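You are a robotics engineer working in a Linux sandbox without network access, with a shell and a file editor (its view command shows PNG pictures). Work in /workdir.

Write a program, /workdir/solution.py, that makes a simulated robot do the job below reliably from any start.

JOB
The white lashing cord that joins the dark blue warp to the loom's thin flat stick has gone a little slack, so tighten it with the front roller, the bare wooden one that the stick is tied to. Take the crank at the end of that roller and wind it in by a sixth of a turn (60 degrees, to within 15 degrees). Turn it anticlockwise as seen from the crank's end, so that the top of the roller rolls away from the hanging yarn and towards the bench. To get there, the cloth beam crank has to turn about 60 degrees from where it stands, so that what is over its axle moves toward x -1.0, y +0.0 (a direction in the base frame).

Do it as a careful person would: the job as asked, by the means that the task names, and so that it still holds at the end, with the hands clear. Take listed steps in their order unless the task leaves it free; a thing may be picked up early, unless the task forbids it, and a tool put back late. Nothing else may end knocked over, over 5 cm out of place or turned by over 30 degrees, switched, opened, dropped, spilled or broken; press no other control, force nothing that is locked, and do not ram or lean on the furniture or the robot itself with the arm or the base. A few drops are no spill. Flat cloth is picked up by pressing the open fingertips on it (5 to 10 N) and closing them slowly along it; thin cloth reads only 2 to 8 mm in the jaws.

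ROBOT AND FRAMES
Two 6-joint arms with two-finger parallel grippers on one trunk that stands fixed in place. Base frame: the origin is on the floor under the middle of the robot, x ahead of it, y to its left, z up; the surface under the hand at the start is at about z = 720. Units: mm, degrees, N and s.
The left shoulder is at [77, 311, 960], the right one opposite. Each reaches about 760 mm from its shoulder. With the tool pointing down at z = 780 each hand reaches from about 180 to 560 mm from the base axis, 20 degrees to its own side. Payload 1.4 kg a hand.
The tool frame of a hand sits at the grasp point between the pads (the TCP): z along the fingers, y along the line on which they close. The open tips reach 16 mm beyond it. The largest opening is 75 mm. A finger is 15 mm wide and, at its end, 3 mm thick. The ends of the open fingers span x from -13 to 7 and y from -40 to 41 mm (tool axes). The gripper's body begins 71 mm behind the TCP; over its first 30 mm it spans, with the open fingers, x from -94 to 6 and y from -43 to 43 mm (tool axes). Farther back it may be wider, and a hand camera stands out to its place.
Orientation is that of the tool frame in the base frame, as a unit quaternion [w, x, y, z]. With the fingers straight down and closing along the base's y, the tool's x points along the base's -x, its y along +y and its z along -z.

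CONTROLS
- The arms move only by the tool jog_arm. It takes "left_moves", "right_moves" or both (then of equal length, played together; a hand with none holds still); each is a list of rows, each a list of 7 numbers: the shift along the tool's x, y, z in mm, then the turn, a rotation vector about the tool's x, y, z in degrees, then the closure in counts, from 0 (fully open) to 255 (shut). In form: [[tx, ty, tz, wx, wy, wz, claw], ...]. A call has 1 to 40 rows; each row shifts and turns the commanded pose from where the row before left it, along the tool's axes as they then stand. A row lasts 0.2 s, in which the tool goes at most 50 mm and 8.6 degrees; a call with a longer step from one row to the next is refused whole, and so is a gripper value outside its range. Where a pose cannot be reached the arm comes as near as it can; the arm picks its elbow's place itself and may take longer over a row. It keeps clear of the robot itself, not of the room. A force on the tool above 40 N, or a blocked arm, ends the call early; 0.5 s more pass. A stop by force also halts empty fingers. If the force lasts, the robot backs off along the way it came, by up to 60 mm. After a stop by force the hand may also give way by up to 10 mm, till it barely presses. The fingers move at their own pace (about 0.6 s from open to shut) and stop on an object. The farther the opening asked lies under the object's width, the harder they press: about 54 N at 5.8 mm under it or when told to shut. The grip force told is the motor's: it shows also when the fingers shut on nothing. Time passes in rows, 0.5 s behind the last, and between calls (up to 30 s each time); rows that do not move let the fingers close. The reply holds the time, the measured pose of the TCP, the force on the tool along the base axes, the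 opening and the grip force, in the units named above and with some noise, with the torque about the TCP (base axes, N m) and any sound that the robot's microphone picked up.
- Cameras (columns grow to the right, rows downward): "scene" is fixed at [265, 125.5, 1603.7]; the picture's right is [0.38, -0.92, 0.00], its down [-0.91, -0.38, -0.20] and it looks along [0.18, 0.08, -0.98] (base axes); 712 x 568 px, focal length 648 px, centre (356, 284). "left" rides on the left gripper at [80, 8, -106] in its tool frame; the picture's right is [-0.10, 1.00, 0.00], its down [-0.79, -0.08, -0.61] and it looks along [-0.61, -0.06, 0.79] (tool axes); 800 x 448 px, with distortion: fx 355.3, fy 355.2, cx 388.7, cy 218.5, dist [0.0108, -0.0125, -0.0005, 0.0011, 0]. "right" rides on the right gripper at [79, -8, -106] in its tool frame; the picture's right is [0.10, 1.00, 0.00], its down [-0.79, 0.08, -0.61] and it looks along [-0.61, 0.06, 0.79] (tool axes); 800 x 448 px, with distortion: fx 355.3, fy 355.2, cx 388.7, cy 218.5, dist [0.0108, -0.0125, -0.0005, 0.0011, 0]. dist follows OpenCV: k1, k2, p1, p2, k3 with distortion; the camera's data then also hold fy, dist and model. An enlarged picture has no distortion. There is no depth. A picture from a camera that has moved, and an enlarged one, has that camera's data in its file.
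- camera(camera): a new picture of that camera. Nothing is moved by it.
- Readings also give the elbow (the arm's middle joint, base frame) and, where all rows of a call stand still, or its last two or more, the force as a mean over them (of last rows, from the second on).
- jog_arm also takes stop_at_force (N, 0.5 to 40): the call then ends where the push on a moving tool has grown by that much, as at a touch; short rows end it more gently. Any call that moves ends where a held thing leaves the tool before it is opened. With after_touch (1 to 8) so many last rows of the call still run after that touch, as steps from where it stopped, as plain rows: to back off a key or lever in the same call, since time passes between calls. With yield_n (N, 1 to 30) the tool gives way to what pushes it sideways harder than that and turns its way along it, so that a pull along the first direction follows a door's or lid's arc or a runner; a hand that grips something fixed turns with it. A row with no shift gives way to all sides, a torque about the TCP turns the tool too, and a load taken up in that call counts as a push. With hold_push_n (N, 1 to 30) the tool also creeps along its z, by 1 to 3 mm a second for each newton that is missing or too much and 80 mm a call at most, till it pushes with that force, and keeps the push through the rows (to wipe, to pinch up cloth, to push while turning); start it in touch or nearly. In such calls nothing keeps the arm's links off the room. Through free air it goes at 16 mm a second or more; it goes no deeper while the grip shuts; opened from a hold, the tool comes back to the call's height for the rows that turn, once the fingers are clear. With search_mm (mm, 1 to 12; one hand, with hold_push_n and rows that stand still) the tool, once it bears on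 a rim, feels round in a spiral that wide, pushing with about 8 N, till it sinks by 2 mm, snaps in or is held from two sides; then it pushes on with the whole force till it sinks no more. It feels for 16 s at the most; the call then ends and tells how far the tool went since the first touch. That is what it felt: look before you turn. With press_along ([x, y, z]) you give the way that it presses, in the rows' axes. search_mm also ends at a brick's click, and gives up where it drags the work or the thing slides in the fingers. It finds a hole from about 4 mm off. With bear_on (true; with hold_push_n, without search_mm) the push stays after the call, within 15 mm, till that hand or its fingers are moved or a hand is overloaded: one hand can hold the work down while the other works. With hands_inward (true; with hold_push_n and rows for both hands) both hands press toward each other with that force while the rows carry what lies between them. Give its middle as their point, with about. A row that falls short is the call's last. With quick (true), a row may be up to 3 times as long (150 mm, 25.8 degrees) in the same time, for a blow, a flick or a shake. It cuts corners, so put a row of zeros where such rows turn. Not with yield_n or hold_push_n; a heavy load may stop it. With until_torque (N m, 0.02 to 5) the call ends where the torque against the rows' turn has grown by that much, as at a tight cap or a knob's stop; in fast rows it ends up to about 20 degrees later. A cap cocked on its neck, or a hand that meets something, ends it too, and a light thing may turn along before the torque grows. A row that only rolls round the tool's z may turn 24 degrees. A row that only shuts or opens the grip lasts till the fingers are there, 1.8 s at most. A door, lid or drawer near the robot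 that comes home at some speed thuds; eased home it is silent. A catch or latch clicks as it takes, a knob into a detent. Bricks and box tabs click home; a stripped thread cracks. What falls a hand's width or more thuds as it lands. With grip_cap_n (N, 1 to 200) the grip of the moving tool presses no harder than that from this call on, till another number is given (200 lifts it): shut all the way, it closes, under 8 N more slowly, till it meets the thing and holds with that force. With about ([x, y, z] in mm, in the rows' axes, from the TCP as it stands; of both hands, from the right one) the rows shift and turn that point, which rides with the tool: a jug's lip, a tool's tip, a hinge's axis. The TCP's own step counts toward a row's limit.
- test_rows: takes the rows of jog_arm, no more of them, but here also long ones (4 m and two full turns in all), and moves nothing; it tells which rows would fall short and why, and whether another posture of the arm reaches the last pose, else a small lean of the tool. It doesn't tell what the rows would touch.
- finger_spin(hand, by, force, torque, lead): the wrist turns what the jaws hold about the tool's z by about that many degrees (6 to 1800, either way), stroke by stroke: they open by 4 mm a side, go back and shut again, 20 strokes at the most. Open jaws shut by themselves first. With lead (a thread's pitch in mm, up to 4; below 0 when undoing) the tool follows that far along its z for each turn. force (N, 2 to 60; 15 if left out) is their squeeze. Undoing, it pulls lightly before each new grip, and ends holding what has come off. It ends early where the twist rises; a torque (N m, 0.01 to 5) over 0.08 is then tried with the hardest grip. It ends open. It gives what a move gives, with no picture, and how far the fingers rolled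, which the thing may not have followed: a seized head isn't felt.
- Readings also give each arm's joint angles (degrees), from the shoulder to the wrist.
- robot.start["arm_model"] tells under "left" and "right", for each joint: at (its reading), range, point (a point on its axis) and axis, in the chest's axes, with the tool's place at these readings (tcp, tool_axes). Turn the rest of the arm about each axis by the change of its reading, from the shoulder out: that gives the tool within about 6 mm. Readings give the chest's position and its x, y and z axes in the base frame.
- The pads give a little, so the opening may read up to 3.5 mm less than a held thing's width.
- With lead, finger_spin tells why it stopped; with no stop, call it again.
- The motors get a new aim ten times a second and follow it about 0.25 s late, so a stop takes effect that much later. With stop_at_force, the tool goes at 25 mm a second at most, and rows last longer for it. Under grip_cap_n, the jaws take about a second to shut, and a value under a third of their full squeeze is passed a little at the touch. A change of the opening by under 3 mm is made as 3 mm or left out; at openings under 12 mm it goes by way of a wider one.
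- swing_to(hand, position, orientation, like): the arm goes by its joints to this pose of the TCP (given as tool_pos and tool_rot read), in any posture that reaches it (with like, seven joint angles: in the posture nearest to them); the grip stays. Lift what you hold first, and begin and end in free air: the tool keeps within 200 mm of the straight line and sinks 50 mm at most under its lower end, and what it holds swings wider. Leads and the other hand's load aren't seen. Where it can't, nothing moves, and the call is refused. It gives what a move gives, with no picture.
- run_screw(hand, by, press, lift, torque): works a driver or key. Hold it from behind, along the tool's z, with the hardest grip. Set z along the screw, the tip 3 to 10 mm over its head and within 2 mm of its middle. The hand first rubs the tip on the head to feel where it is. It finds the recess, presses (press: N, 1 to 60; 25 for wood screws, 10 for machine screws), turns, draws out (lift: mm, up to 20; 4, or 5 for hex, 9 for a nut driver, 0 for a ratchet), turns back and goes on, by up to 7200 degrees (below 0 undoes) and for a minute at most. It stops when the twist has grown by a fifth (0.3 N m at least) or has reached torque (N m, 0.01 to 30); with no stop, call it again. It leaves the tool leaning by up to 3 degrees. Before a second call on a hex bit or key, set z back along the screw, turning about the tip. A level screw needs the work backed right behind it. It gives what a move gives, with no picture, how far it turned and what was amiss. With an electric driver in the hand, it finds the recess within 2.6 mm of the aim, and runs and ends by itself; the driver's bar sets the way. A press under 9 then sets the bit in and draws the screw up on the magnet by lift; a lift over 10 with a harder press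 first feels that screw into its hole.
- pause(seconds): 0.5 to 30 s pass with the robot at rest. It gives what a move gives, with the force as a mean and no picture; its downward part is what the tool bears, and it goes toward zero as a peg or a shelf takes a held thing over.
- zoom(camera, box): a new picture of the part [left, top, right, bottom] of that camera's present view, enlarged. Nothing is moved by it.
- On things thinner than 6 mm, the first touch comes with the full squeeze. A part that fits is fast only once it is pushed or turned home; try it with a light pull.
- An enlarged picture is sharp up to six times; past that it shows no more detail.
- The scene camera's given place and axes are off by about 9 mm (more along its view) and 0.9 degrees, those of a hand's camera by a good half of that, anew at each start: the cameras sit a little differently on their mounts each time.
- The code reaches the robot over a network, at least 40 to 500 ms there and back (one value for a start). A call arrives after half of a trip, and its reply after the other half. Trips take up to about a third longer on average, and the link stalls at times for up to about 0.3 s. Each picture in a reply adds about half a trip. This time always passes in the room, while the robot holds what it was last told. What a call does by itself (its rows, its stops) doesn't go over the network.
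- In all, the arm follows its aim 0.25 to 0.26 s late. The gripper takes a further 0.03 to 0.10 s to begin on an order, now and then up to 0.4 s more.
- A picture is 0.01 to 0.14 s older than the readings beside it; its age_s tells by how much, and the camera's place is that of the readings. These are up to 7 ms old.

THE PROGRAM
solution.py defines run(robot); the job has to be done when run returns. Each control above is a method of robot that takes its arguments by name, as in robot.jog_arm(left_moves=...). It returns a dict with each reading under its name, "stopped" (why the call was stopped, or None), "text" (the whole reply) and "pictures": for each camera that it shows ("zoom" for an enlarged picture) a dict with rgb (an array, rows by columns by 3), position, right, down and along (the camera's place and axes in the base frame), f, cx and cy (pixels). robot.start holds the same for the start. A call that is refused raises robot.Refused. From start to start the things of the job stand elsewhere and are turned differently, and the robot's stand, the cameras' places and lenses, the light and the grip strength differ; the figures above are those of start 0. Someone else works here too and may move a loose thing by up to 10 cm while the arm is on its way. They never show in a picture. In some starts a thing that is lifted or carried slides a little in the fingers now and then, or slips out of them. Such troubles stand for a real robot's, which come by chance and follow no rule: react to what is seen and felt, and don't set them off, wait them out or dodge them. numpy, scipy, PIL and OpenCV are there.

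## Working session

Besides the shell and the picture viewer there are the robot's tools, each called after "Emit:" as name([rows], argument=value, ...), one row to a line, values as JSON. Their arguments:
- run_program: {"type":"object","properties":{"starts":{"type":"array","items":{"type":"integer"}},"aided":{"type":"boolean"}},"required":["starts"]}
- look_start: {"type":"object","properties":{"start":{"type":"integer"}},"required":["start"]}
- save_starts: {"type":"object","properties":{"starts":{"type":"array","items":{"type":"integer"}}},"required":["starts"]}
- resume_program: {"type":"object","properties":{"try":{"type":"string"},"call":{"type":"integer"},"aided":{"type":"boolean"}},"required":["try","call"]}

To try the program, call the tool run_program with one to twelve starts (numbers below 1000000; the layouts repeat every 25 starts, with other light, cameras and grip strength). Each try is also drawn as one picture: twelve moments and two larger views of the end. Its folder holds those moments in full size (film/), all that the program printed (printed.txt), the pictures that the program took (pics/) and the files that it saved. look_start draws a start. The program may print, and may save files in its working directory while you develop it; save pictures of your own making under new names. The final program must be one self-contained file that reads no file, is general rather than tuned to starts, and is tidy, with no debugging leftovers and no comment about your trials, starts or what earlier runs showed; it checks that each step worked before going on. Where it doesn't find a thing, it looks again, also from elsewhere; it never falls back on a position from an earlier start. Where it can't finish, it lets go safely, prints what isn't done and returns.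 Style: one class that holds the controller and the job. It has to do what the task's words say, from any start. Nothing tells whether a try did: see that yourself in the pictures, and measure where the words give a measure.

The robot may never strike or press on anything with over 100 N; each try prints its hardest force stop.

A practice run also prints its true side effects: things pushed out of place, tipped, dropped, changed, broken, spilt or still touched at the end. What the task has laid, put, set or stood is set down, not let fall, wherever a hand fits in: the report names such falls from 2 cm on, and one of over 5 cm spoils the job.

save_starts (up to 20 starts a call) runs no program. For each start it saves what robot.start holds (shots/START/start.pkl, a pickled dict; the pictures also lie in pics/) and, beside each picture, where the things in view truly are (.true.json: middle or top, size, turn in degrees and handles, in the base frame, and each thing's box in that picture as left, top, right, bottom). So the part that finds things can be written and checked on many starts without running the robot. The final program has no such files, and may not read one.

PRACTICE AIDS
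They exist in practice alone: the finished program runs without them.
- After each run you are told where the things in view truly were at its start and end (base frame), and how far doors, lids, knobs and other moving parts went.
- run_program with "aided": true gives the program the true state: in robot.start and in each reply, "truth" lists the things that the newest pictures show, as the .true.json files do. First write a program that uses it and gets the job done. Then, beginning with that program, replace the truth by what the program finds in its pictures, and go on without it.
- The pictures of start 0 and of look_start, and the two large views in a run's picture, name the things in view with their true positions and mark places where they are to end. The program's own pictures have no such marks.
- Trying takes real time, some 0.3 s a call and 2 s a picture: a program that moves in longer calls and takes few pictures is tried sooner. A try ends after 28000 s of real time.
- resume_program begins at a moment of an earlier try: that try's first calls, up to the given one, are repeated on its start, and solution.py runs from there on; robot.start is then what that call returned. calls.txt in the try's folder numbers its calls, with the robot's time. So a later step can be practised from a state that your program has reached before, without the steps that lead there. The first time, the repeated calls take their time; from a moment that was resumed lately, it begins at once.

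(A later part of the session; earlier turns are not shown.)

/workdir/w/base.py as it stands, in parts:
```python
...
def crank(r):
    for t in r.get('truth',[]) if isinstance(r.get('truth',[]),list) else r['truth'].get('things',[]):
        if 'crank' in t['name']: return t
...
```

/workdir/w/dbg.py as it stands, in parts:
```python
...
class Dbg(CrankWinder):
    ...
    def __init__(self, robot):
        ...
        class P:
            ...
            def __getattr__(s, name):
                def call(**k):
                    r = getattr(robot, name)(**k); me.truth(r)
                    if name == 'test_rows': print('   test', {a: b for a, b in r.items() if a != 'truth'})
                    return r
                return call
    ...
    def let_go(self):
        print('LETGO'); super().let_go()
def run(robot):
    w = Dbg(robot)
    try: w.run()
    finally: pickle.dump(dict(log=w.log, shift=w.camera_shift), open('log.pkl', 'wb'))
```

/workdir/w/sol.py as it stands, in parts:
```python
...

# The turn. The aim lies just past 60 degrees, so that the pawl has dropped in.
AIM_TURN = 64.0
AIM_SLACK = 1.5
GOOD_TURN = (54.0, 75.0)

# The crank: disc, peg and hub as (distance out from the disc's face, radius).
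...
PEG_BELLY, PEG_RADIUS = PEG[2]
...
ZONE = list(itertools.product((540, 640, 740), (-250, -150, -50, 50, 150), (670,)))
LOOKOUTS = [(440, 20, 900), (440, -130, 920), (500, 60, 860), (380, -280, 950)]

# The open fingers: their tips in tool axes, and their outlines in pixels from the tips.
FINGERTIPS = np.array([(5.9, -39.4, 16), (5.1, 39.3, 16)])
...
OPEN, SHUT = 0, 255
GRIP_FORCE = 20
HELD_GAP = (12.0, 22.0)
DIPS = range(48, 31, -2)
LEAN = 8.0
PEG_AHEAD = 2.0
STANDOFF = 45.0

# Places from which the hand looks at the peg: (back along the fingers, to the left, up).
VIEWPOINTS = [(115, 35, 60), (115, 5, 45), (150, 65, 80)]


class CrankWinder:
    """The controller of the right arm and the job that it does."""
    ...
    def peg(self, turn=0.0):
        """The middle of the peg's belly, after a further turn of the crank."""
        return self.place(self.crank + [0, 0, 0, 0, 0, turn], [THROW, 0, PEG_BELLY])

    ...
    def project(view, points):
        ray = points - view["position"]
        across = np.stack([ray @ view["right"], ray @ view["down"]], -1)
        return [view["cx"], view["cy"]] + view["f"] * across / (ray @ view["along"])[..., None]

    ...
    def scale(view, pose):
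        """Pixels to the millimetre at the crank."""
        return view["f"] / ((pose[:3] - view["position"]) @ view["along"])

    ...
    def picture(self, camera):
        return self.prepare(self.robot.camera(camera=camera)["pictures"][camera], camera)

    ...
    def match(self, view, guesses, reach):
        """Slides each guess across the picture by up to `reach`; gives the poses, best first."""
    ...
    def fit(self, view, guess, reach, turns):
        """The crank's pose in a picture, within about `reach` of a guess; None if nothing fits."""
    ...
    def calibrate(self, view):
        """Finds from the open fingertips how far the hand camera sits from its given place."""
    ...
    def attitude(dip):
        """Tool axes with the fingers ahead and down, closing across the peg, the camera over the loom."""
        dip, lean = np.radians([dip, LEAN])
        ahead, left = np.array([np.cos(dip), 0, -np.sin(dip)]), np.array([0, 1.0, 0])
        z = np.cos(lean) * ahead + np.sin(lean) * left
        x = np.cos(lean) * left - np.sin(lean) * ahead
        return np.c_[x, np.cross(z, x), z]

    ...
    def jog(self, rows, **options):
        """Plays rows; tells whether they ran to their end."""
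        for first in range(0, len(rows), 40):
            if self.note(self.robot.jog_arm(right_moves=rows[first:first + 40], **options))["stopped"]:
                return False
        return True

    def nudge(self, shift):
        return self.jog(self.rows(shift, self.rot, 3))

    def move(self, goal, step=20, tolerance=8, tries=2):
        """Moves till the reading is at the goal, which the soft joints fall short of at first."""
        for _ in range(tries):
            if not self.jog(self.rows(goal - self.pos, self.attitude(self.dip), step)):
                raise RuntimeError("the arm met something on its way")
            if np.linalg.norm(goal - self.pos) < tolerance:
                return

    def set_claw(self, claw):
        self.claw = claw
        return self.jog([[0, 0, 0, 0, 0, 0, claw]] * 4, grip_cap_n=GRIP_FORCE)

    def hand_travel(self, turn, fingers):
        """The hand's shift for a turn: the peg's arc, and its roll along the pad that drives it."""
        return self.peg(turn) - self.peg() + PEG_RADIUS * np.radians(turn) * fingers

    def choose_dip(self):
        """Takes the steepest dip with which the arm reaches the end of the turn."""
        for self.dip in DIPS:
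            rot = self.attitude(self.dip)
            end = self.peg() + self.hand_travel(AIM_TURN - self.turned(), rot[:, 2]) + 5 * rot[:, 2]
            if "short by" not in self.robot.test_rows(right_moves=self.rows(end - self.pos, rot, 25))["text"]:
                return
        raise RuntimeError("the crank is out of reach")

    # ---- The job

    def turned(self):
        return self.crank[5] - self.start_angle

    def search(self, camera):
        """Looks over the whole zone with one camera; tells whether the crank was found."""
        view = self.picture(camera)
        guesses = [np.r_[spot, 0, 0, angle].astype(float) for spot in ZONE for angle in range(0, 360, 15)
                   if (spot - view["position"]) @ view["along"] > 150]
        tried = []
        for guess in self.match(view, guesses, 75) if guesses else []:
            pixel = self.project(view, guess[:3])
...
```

View /workdir/w/a.png

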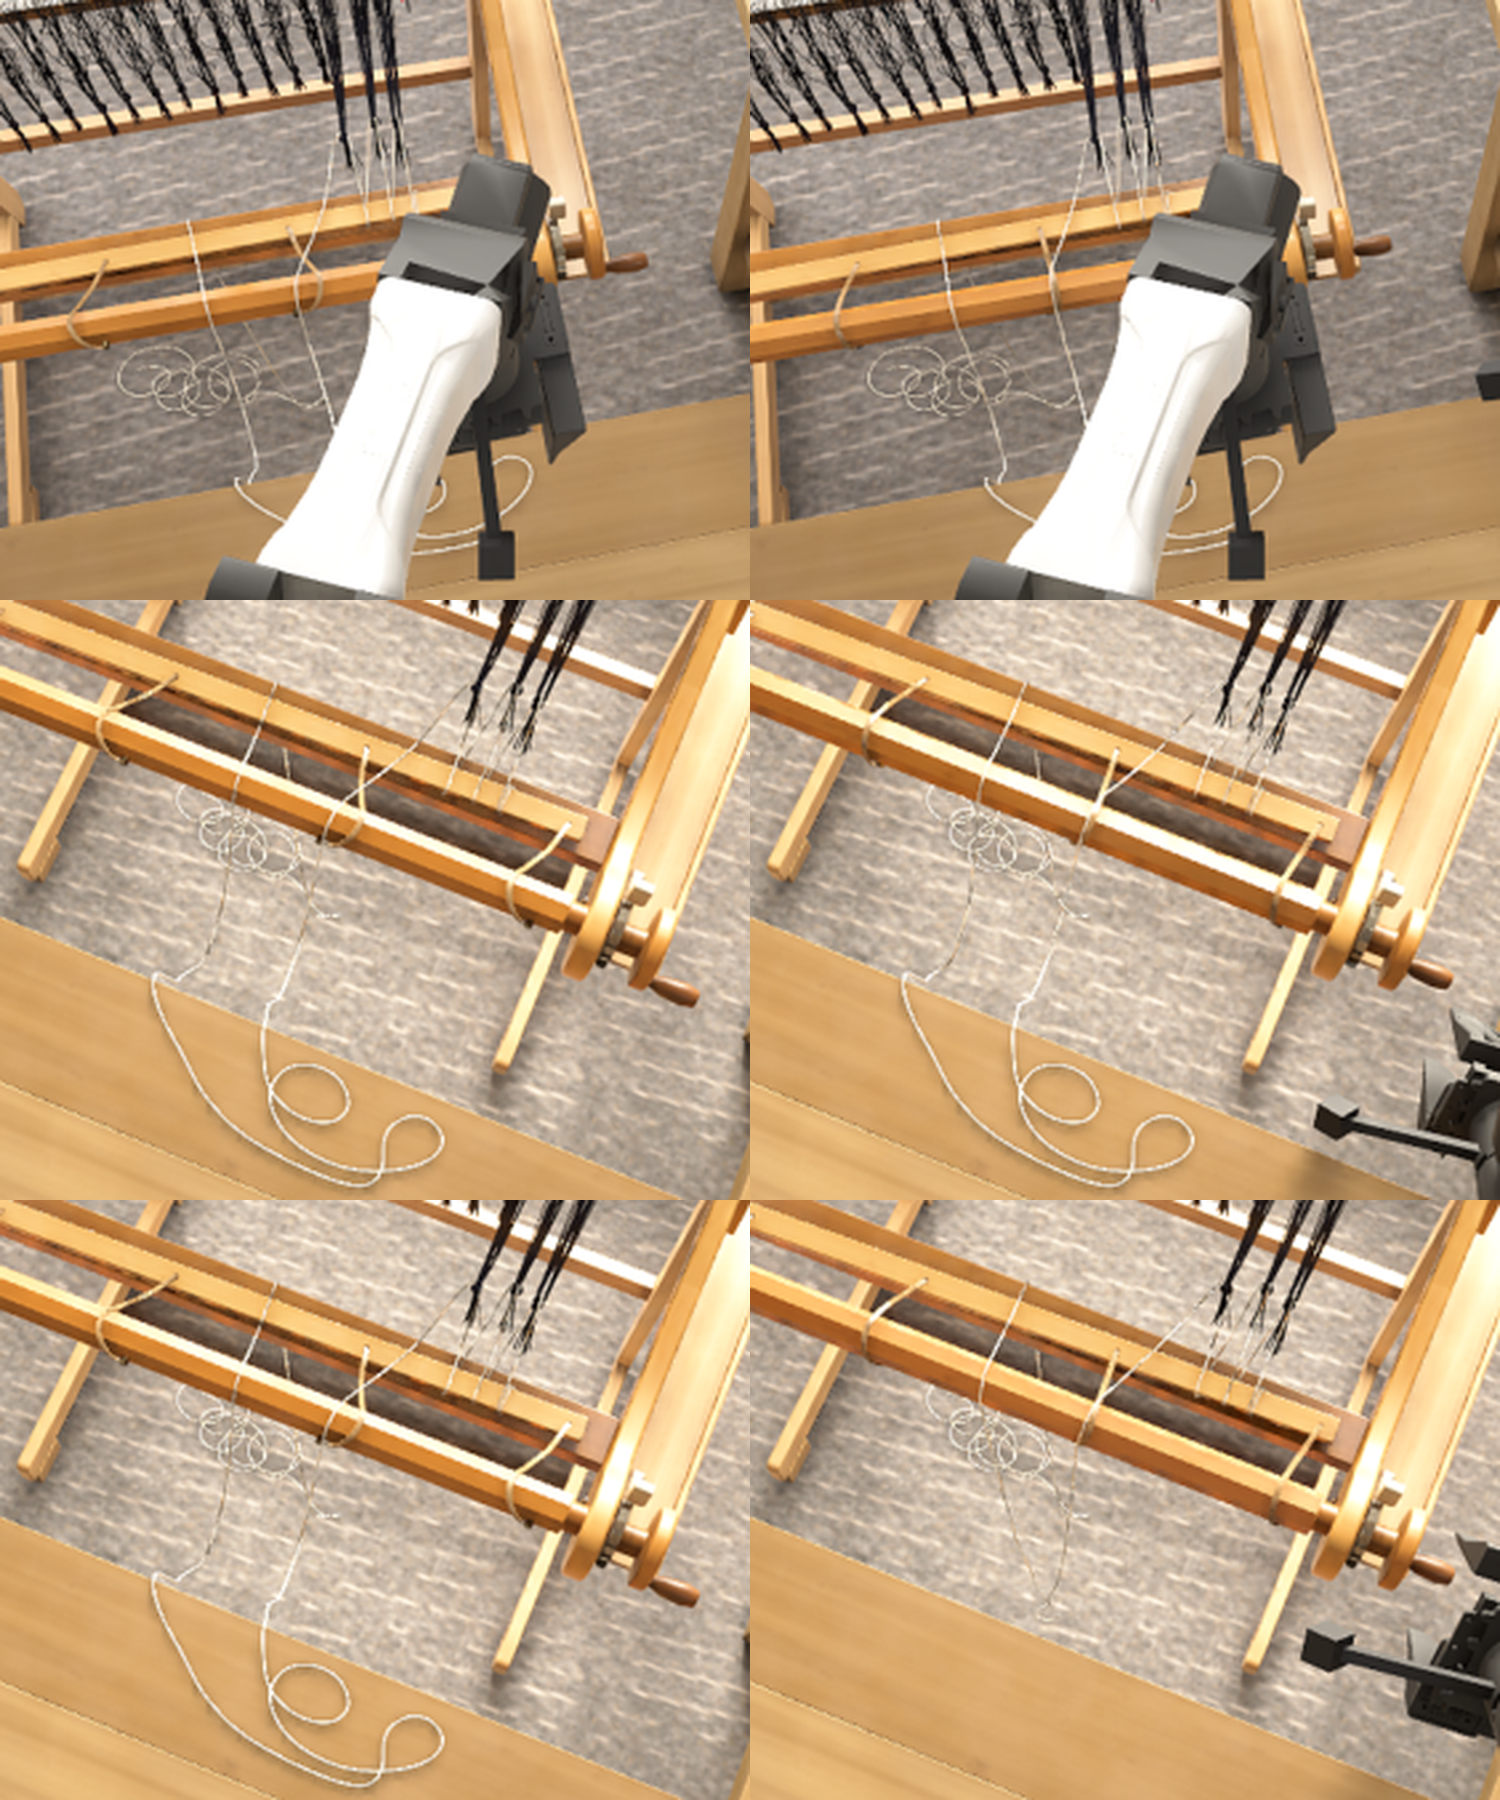

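```bash
cd /workdir && python3 - <<'E'
s=open('w/sol.py').read()
s=s.replace('''# The turn. The aim lies just past 60 degrees, so that the pawl has dropped in.
AIM_TURN = 64.0
AIM_SLACK = 1.5
GOOD_TURN = (54.0, 75.0)
''','''# The turn. The aim lies just under 60 degrees, to spare the cord's loose loop over the roller.
AIM_TURN = 57.0
AIM_SLACK = 2.0
GOOD_TURN = (51.0, 74.0)
''').replace('DIPS = range(48, 31, -2)','DIPS = range(48, 35, -2)')
a=s.index('    def nudge(self, shift):')
s=s[:a]+'''    def nudge(self, shift):
        """Shifts the tool slowly without turning it; tells whether the move ran to its end."""
        return self.jog(self.rows(shift, self.rot, 3))

    def move(self, goal, step=20, tolerance=8):
        """Moves to a place, and once more if the soft joints have left the tool short of it."""
        for _ in range(2):
            if not self.jog(self.rows(goal - self.pos, self.attitude(self.dip), step)):
                raise RuntimeError("the arm met something on its way")
            if np.linalg.norm(goal - self.pos) < tolerance:
                return

    def set_claw(self, claw):
        self.claw = claw
        return self.jog([[0, 0, 0, 0, 0, 0, claw]] * 3, grip_cap_n=GRIP_FORCE)

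    def open_hand(self):
        for _ in range(3):
            if self.claw == OPEN and self.gap > OPEN_GAP:
                return
            self.set_claw(OPEN)
        raise RuntimeError("the hand does not open")

    def holding(self):
        return HELD_GAP[0] < self.gap < HELD_GAP[1]

    def peg_in_hand(self):
        """The peg's place in tool axes."""
        return self.rot.T @ (self.peg() - self.pos)

    def behind_peg(self, distance):
        return self.peg() - distance * self.attitude(self.dip)[:, 2]

    def hand_travel(self, turn):
        """The hand's shift for a turn: the peg's arc, and its roll along the pad that drives it."""
        return self.peg(turn) - self.peg() + PEG_RADIUS * np.radians(turn) * self.attitude(self.dip)[:, 2]

    def choose_dip(self, turn):
        """Takes the steepest dip with which the arm reaches a little past the end of the turn."""
        for self.dip in DIPS:
            end = self.behind_peg(-5) + self.hand_travel(turn)
            rows = self.rows(end - self.pos, self.attitude(self.dip), 25)
            if "fall short" not in self.robot.test_rows(right_moves=rows)["text"]:
                return

    # ---- The job

    def turned(self):
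        return 0.0 if self.start_angle is None else self.crank[5] - self.start_angle

    def search(self, camera):
        """Looks over the whole zone with one camera; tells whether the crank was found."""
        view = self.picture(camera)
        guesses = [np.array([*spot, 0, 0, angle], float) for spot in ZONE for angle in range(0, 360, 15)
                   if (spot - view["position"]) @ view["along"] > 150]
        tried = []
        for guess in self.match(view, guesses, 75) if guesses else []:
            pixel = self.project(view, guess[:3])
            if any(np.linalg.norm(pixel - other) < 20 * self.scale(view, guess) for other in tried):
                continue
            tried.append(pixel)
            closeup = self.closeup(camera, view, guess)
            self.crank = closeup and self.fit(closeup, guess, 30, WIDE_TURNS)
            if self.crank is not None:
                return True
            if len(tried) == 3:
                break
        return False

    def watch(self, reach=10, turns=(-8, 0, 8)):
        """Measures the crank anew with the hand camera; tells whether it was seen."""
        pose = self.fit(self.picture("right"), self.crank, reach, turns)
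        if pose is not None:
            self.crank = pose
        return pose is not None

    def inspect(self, reach):
        """Measures the crank from above the bench's edge, from other viewpoints if need be."""
        for back, left, up in VIEWPOINTS:
            self.move(self.behind_peg(back) + [0, left, up])
            self.at_crank = False
            if self.watch(reach, WIDE_TURNS):
                return True
        return False

    def find_crank(self):
        for lookout in [None, *LOOKOUTS]:
            if lookout:
                self.move(np.array(lookout, float))
            if not self.camera_shift.any():
                self.calibrate(self.picture("right"))
            if any(self.search(camera) and self.inspect(55) for camera in ("scene", "right")):
                return
        raise RuntimeError("the crank was not found")

    def reach_for_peg(self):
        """Puts the open fingers round the peg; tells whether it lies between the pads."""
        self.at_crank = True
        self.move(self.behind_peg(STANDOFF), step=12, tolerance=5)
        if not self.watch(15):
            return False
        self.choose_dip(AIM_TURN - self.turned())
        for distance in (18, PEG_AHEAD, PEG_AHEAD, PEG_AHEAD):
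            self.move(self.behind_peg(distance), step=6, tolerance=2.5)
            self.watch()
            miss = abs(self.peg_in_hand() - [0, 0, PEG_AHEAD])
            if np.all(miss < [3, 4, 3]):
                break
        return np.all(miss < [6, 8, 6])

    def wind(self):
        """Grips the peg and leads it round, till the turn is made or the grip is no longer good."""
        before = self.pos
        if not (self.set_claw(SHUT) and self.holding()):
            return
        drift, lag = self.pos - before, 0.0
        while self.turned() < AIM_TURN - AIM_SLACK and lag < MOST_LAG:
            turn = np.clip(0.6 * (AIM_TURN - self.turned()), 2.5, 14)
            shift = self.hand_travel(turn)
            before, angle = self.pos, self.crank[5]
            # The command follows the hand wherever the crank has pushed it aside from its way.
            if not (self.nudge(shift + drift - shift * (drift @ shift) / (shift @ shift)) and self.holding()):
                return
            drift = self.pos - before - shift
            felt = turn * (self.pos - before) @ shift / (shift @ shift)
            self.crank[5] += felt
            self.watch()
            made = self.crank[5] - angle
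            lag += turn - made
            if abs(made - felt) > 10 or not PEG_DEPTH[0] < self.peg_in_hand()[2] < PEG_DEPTH[1]:
                return

    def let_go(self):
        """Opens the hand and draws it back along the fingers, keeping the peg midway between them."""
        self.open_hand()
        if not self.at_crank:
            return
        shift = FRICTION_LIFT
        for _ in range(10):
            if not self.nudge(shift):
                raise RuntimeError("the hand met something on its way back")
            _, aside, ahead = self.peg_in_hand()
            if ahead > STANDOFF - 4:
                return
            shift = self.rot @ [0, aside, -min(STANDOFF - ahead, 12)]

    def stand_clear(self):
        if self.at_crank:
            self.let_go()
            self.move(self.pos + [-20, 0, 110])
            self.at_crank = False

    def tighten(self):
        self.open_hand()
        self.find_crank()
        for _ in range(ATTEMPTS):
            if self.reach_for_peg():
                if self.start_angle is None:
                    self.start_angle = self.crank[5]
                self.wind()
            self.let_go()
            if not self.inspect(20):
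                raise RuntimeError("the hand camera no longer shows the crank")
            if self.turned() > GOOD_TURN[0]:
                break
        if not GOOD_TURN[0] < self.turned() < GOOD_TURN[1]:
            raise RuntimeError(f"the crank stands {self.turned():.0f} degrees from where it stood")

    def run(self):
        try:
            self.tighten()
            print(f"The front roller is wound in by {self.turned():.0f} degrees.")
        except (RuntimeError, self.robot.Refused) as trouble:
            print(f"The roller is not known to be wound in by a sixth of a turn: {trouble}.")
            try:
                self.stand_clear()
            except (RuntimeError, self.robot.Refused) as trouble:
                print(f"The hand is not clear of the crank: {trouble}.")


def run(robot):
    CrankWinder(robot).run()
'''
s=s.replace('''HELD_GAP = (12.0, 22.0)
''','''OPEN_GAP = 73.0
HELD_GAP = (12.0, 22.0)
''').replace('''PEG_AHEAD = 2.0
STANDOFF = 45.0
''','''PEG_AHEAD = 2.0
PEG_DEPTH = (-25.0, 10.0)
STANDOFF = 45.0

# Taken up before the hand draws back; the shoulder's friction would else let it sink.
FRICTION_LIFT = np.array([5.0, 2.0, 14.0])
''').replace('''GOOD_TURN = (51.0, 74.0)
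''','''GOOD_TURN = (51.0, 74.0)
MOST_LAG = 45.0
ATTEMPTS = 5
''').replace('''(380, -280, 950)]
''','''(380, -280, 950)]
WIDE_TURNS = (-30, -15, 0, 15, 30)
''')
open('w/sol.py','w').write(s)
s=open('w/dbg.py').read()
s=s.replace("""                    if name == 'test_rows': print('   test', {a: b for a, b in r.items() if a != 'truth'})
""","").replace("""def choose_dip(self):
        super().choose_dip()""","""def choose_dip(self, t):
        super().choose_dip(t)""").replace("print('LETGO'); super().let_go()","print('LETGO'); super().let_go(); print('.\\n'*0, end='')")
s=s.replace("""    try: w.run()
    finally: pickle""","""    import contextlib, io
    buf = io.StringIO()
    try:
        with contextlib.redirect_stdout(buf): w.run()
    finally:
        open('trace.txt', 'w').write(buf.getvalue()); print(buf.getvalue().splitlines()[-1], 'fails', buf.getvalue().count('FAIL'), 'grips', buf.getvalue().count('WIND'))
        pickle""")
open('w/dbg.py','w').write(s)
E
cat w/sol.py w/dbg.py > solution.py && python3 -c "import solution"; df -h /workdir | tail -1; du -sh runs/009_start6
```

```text
/dev/vda        252G  1.9G   80G   3% /
32M	runs/009_start6
```

Emit:
run_program(starts=[31,33,36,39,41,42,47,26], aided=true)

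```text
start 31: the program ran to its end; ended at 201 s after 186 calls; force stops 0; side effects: none; picture: runs/010_start31/film.png
truly, at the start (base frame, mm): cloth beam crank middle [690.0, 372.0, 665.0], turned to -60.0 degrees (shut 0.0, open 360.0); threading hook middle [540.0, -272.0, 724.0], turned -78.0 degrees; long wound shuttle middle [465.0, -471.0, 727.0], turned -89.0 degrees; weaving comb middle [546.0, -498.0, 725.0], turned -97.0 degrees; pick-up stick middle [622.0, -457.0, 722.0], turned -92.0 degrees; warp stick middle [678.0, -461.0, 721.0], turned -90.0 degrees; warp stick middle [709.0, -467.0, 721.0], turned -90.0 degrees; apron tie middle [710.0, 477.0, 669.0]
truly, at the end (base frame, mm): cloth beam crank middle [690.0, 372.0, 665.0], turned to -14.8 degrees (shut 0.0, open 360.0); cloth beam pawl middle [720.0, 41.0, 692.0], turned to 1.8 degrees (shut 0.0, open 100.0); apron tie middle [712.0, 115.0, 666.0]; threading hook middle [540.0, -272.0, 724.0], turned -78.0 degrees; apron tie middle [711.0, 282.0, 666.0]; knot tail middle [851.0, 171.0, 626.0]; knot tail middle [859.0, 193.0, 627.0]; lashing cord middle [669.0, 278.0, 589.0]; cone of yarn middle [895.0, -231.0, 805.0], turned 70.0 degrees; knot tail middle [859.0, 223.0, 612.0]; apron tie middle [709.0, 471.0, 667.0]; pick-up stick middle [622.0, -457.0, 722.0], turned -92.0 degrees
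truly, parts that move: cloth beam crank turns from 0 (shut) to 360 (open) degrees: -60 at the start, -60 to -11.8 on the way, -14.8 at the end; cloth beam pawl turns from 0 (shut) to 100 (open) degrees: 1.7 at the start, 0.3 to 6.6 on the way, 1.8 at the end
The roller is not known to be wound in by a sixth of a turn: the crank stands 45 degrees from where it stood. fails 0 grips 5

start 33: the program ran to its end; ended at 41 s after 35 calls; force stops 0; side effects: none; picture: runs/010_start33/film.png
truly, at the start (base frame, mm): cloth beam crank middle [640.0, 372.0, 665.0], turned to -60.0 degrees (shut 0.0, open 360.0); threading hook middle [490.0, -357.0, 724.0], turned -78.0 degrees; cloth beam pawl middle [669.0, 41.0, 692.0], turned to 1.7 degrees (shut 0.0, open 100.0); apron tie middle [660.0, 477.0, 669.0]; apron tie middle [659.0, 640.0, 669.0]
truly, at the end (base frame, mm): cloth beam crank middle [640.0, 372.0, 665.0], turned to -2.7 degrees (shut 0.0, open 360.0); cloth beam pawl middle [671.0, 41.0, 694.0], turned to 6.7 degrees (shut 0.0, open 100.0); apron tie middle [662.0, 115.0, 666.0]; threading hook middle [490.0, -357.0, 724.0], turned -78.0 degrees; apron tie middle [661.0, 283.0, 666.0]; knot tail middle [801.0, 171.0, 626.0]; knot tail middle [807.0, 193.0, 630.0]; lashing cord middle [619.0, 278.0, 589.0]; knot tail middle [808.0, 224.0, 613.0]; cone of yarn middle [845.0, -316.0, 805.0], turned 70.0 degrees; apron tie middle [659.0, 470.0, 666.0]; marker thread middle [963.0, 143.0, 678.0]; apron tie middle [658.0, 632.0, 666.0]
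truly, parts that move: cloth beam crank turns from 0 (shut) to 360 (open) degrees: -60 at the start, -60 to -2.7 on the way, -2.7 at the end; cloth beam pawl turns from 0 (shut) to 100 (open) degrees: 1.7 at the start, -0 to 6.7 on the way, 6.7 at the end
The front roller is wound in by 56 degrees. fails 0 grips 1

start 36: the program ran to its end; ended at 43 s after 37 calls; force stops 0; side effects: none; picture: runs/010_start36/film.png
truly, at the start (base frame, mm): cloth beam crank middle [690.0, 322.0, 665.0], turned to -60.0 degrees (shut 0.0, open 360.0); threading hook middle [540.0, -323.0, 724.0], turned -78.0 degrees; long wound shuttle middle [465.0, -522.0, 727.0], turned -89.0 degrees
truly, at the end (base frame, mm): cloth beam crank middle [690.0, 322.0, 665.0], turned to -1.4 degrees (shut 0.0, open 360.0); cloth beam pawl middle [721.0, -9.0, 694.0], turned to 7.0 degrees (shut 0.0, open 100.0); apron tie middle [712.0, 65.0, 666.0]; threading hook middle [540.0, -323.0, 724.0], turned -78.0 degrees; apron tie middle [710.0, 232.0, 666.0]; knot tail middle [849.0, 120.0, 630.0]; knot tail middle [857.0, 142.0, 632.0]; cone of yarn middle [895.0, -282.0, 805.0], turned 70.0 degrees; lashing cord middle [668.0, 228.0, 590.0]; knot tail middle [858.0, 173.0, 614.0]; marker thread middle [1013.0, 93.0, 678.0]; pick-up stick middle [622.0, -508.0, 722.0], turned -92.0 degrees
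truly, parts that move: cloth beam crank turns from 0 (shut) to 360 (open) degrees: -60 at the start, -60 to -1.4 on the way, -1.4 at the end; cloth beam pawl turns from 0 (shut) to 100 (open) degrees: 1.7 at the start, -0 to 7 on the way, 7 at the end
The front roller is wound in by 58 degrees. fails 0 grips 1

start 39: the program ran to its end; ended at 60 s after 44 calls; force stops 0; side effects: none; picture: runs/010_start39/film.png
truly, at the start (base frame, mm): cloth beam crank middle [690.0, 372.0, 665.0], turned to -60.0 degrees (shut 0.0, open 360.0); threading hook middle [540.0, -268.0, 724.0], turned -78.0 degrees; long wound shuttle middle [465.0, -467.0, 727.0], turned -89.0 degrees
truly, at the end (base frame, mm): cloth beam crank middle [690.0, 372.0, 665.0], turned to -4.0 degrees (shut 0.0, open 360.0); cloth beam pawl middle [721.0, 41.0, 694.0], turned to 6.3 degrees (shut 0.0, open 100.0); apron tie middle [712.0, 115.0, 666.0]; threading hook middle [540.0, -268.0, 724.0], turned -78.0 degrees; apron tie middle [711.0, 283.0, 666.0]; knot tail middle [850.0, 171.0, 628.0]; lashing cord middle [669.0, 278.0, 589.0]; knot tail middle [858.0, 193.0, 629.0]; cone of yarn middle [895.0, -227.0, 805.0], turned 70.0 degrees; knot tail middle [858.0, 223.0, 613.0]; pick-up stick middle [622.0, -453.0, 722.0], turned -92.0 degrees
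truly, parts that move: cloth beam crank turns from 0 (shut) to 360 (open) degrees: -60 at the start, -60 to -4 on the way, -4 at the end; cloth beam pawl turns from 0 (shut) to 100 (open) degrees: 1.7 at the start, -0 to 6.5 on the way, 6.3 at the end
The front roller is wound in by 57 degrees. fails 0 grips 1

start 41: the program ran to its end; ended at 42 s after 39 calls; force stops 0; side effects: none; picture: runs/010_start41/film.png
truly, at the start (base frame, mm): cloth beam crank middle [690.0, 372.0, 665.0], turned to -60.0 degrees (shut 0.0, open 360.0); threading hook middle [540.0, -296.0, 724.0], turned -78.0 degrees
truly, at the end (base frame, mm): cloth beam crank middle [690.0, 372.0, 665.0], turned to -3.3 degrees (shut 0.0, open 360.0); cloth beam pawl middle [721.0, 41.0, 694.0], turned to 6.5 degrees (shut 0.0, open 100.0); apron tie middle [712.0, 115.0, 666.0]; threading hook middle [540.0, -296.0, 724.0], turned -78.0 degrees; apron tie middle [711.0, 283.0, 666.0]; knot tail middle [851.0, 171.0, 626.0]; lashing cord middle [669.0, 278.0, 590.0]; knot tail middle [859.0, 192.0, 628.0]; cone of yarn middle [895.0, -255.0, 805.0], turned 70.0 degrees; knot tail middle [859.0, 223.0, 611.0]; marker thread middle [1013.0, 143.0, 678.0]
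truly, parts that move: cloth beam crank turns from 0 (shut) to 360 (open) degrees: -60 at the start, -60.1 to -3.3 on the way, -3.3 at the end; cloth beam pawl turns from 0 (shut) to 100 (open) degrees: 1.7 at the start, -0 to 6.5 on the way, 6.5 at the end
The front roller is wound in by 57 degrees. fails 0 grips 1

start 42: the program ran to its end; ended at 43 s after 35 calls; force stops 0; side effects: none; picture: runs/010_start42/film.png
truly, at the start (base frame, mm): cloth beam crank middle [640.0, 372.0, 665.0], turned to -60.0 degrees (shut 0.0, open 360.0); threading hook middle [490.0, -270.0, 724.0], turned -78.0 degrees; long wound shuttle middle [415.0, -469.0, 727.0], turned -89.0 degrees; pick-up stick middle [572.0, -455.0, 722.0], turned -92.0 degrees; weaving comb middle [496.0, -496.0, 725.0], turned -97.0 degrees
truly, at the end (base frame, mm): cloth beam crank middle [640.0, 372.0, 665.0], turned to -2.0 degrees (shut 0.0, open 360.0); cloth beam pawl middle [671.0, 41.0, 694.0], turned to 6.8 degrees (shut 0.0, open 100.0); apron tie middle [662.0, 115.0, 666.0]; apron tie middle [660.0, 283.0, 666.0]; knot tail middle [799.0, 170.0, 630.0]; knot tail middle [807.0, 193.0, 631.0]; cone of yarn middle [845.0, -229.0, 805.0], turned 70.0 degrees; lashing cord middle [618.0, 278.0, 590.0]; knot tail middle [808.0, 223.0, 613.0]; marker thread middle [963.0, 143.0, 678.0]; pick-up stick middle [572.0, -455.0, 722.0], turned -92.0 degrees
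truly, parts that move: cloth beam crank turns from 0 (shut) to 360 (open) degrees: -60 at the start, -60.1 to -2 on the way, -2 at the end; cloth beam pawl turns from 0 (shut) to 100 (open) degrees: 1.7 at the start, -0 to 6.8 on the way, 6.8 at the end
The front roller is wound in by 57 degrees. fails 0 grips 1

start 47: the program ran to its end; ended at 43 s after 34 calls; force stops 0; side effects: none; picture: runs/010_start47/film.png
truly, at the start (base frame, mm): cloth beam crank middle [640.0, 372.0, 665.0], turned to -60.0 degrees (shut 0.0, open 360.0); threading hook middle [490.0, -261.0, 724.0], turned -78.0 degrees; long wound shuttle middle [415.0, -460.0, 727.0], turned -89.0 degrees; pick-up stick middle [572.0, -446.0, 722.0], turned -92.0 degrees; weaving comb middle [496.0, -487.0, 725.0], turned -97.0 degrees
truly, at the end (base frame, mm): cloth beam crank middle [640.0, 372.0, 665.0], turned to -2.3 degrees (shut 0.0, open 360.0); cloth beam pawl middle [671.0, 41.0, 694.0], turned to 6.8 degrees (shut 0.0, open 100.0); apron tie middle [662.0, 115.0, 666.0]; apron tie middle [661.0, 283.0, 666.0]; knot tail middle [799.0, 170.0, 629.0]; cone of yarn middle [845.0, -220.0, 805.0], turned 70.0 degrees; knot tail middle [807.0, 192.0, 631.0]; lashing cord middle [619.0, 278.0, 590.0]; knot tail middle [808.0, 224.0, 613.0]; pick-up stick middle [572.0, -446.0, 722.0], turned -92.0 degrees; marker thread middle [963.0, 143.0, 678.0]
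truly, parts that move: cloth beam crank turns from 0 (shut) to 360 (open) degrees: -60 at the start, -60.1 to -2.3 on the way, -2.3 at the end; cloth beam pawl turns from 0 (shut) to 100 (open) degrees: 1.7 at the start, 1 to 6.8 on the way, 6.8 at the end
The front roller is wound in by 58 degrees. fails 0 grips 1

start 26: the program ran to its end; ended at 60 s after 35 calls; force stops 0; side effects: none; picture: runs/010_start26/film.png
truly, at the start (base frame, mm): cloth beam crank middle [640.0, 372.0, 665.0], turned to -60.0 degrees (shut 0.0, open 360.0); threading hook middle [490.0, -353.0, 724.0], turned -78.0 degrees; long wound shuttle middle [415.0, -552.0, 727.0], turned -89.0 degrees; cloth beam pawl middle [669.0, 41.0, 692.0], turned to 1.7 degrees (shut 0.0, open 100.0); apron tie middle [660.0, 477.0, 669.0]; pick-up stick middle [572.0, -538.0, 722.0], turned -92.0 degrees; apron tie middle [659.0, 640.0, 669.0]; weaving comb middle [496.0, -579.0, 725.0], turned -97.0 degrees
truly, at the end (base frame, mm): cloth beam crank middle [640.0, 372.0, 665.0], turned to -4.4 degrees (shut 0.0, open 360.0); cloth beam pawl middle [671.0, 41.0, 694.0], turned to 6.2 degrees (shut 0.0, open 100.0); apron tie middle [662.0, 115.0, 666.0]; apron tie middle [661.0, 283.0, 666.0]; knot tail middle [799.0, 171.0, 629.0]; knot tail middle [808.0, 193.0, 630.0]; lashing cord middle [619.0, 278.0, 590.0]; knot tail middle [808.0, 223.0, 613.0]; cone of yarn middle [845.0, -312.0, 805.0], turned 70.0 degrees; apron tie middle [660.0, 470.0, 666.0]; apron tie middle [659.0, 632.0, 666.0]; marker thread middle [963.0, 143.0, 678.0]
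truly, parts that move: cloth beam crank turns from 0 (shut) to 360 (open) degrees: -60 at the start, -60 to -4.4 on the way, -4.4 at the end; cloth beam pawl turns from 0 (shut) to 100 (open) degrees: 1.7 at the start, -0 to 6.2 on the way, 6.2 at the end
The front roller is wound in by 55 degrees. fails 0 grips 1
```

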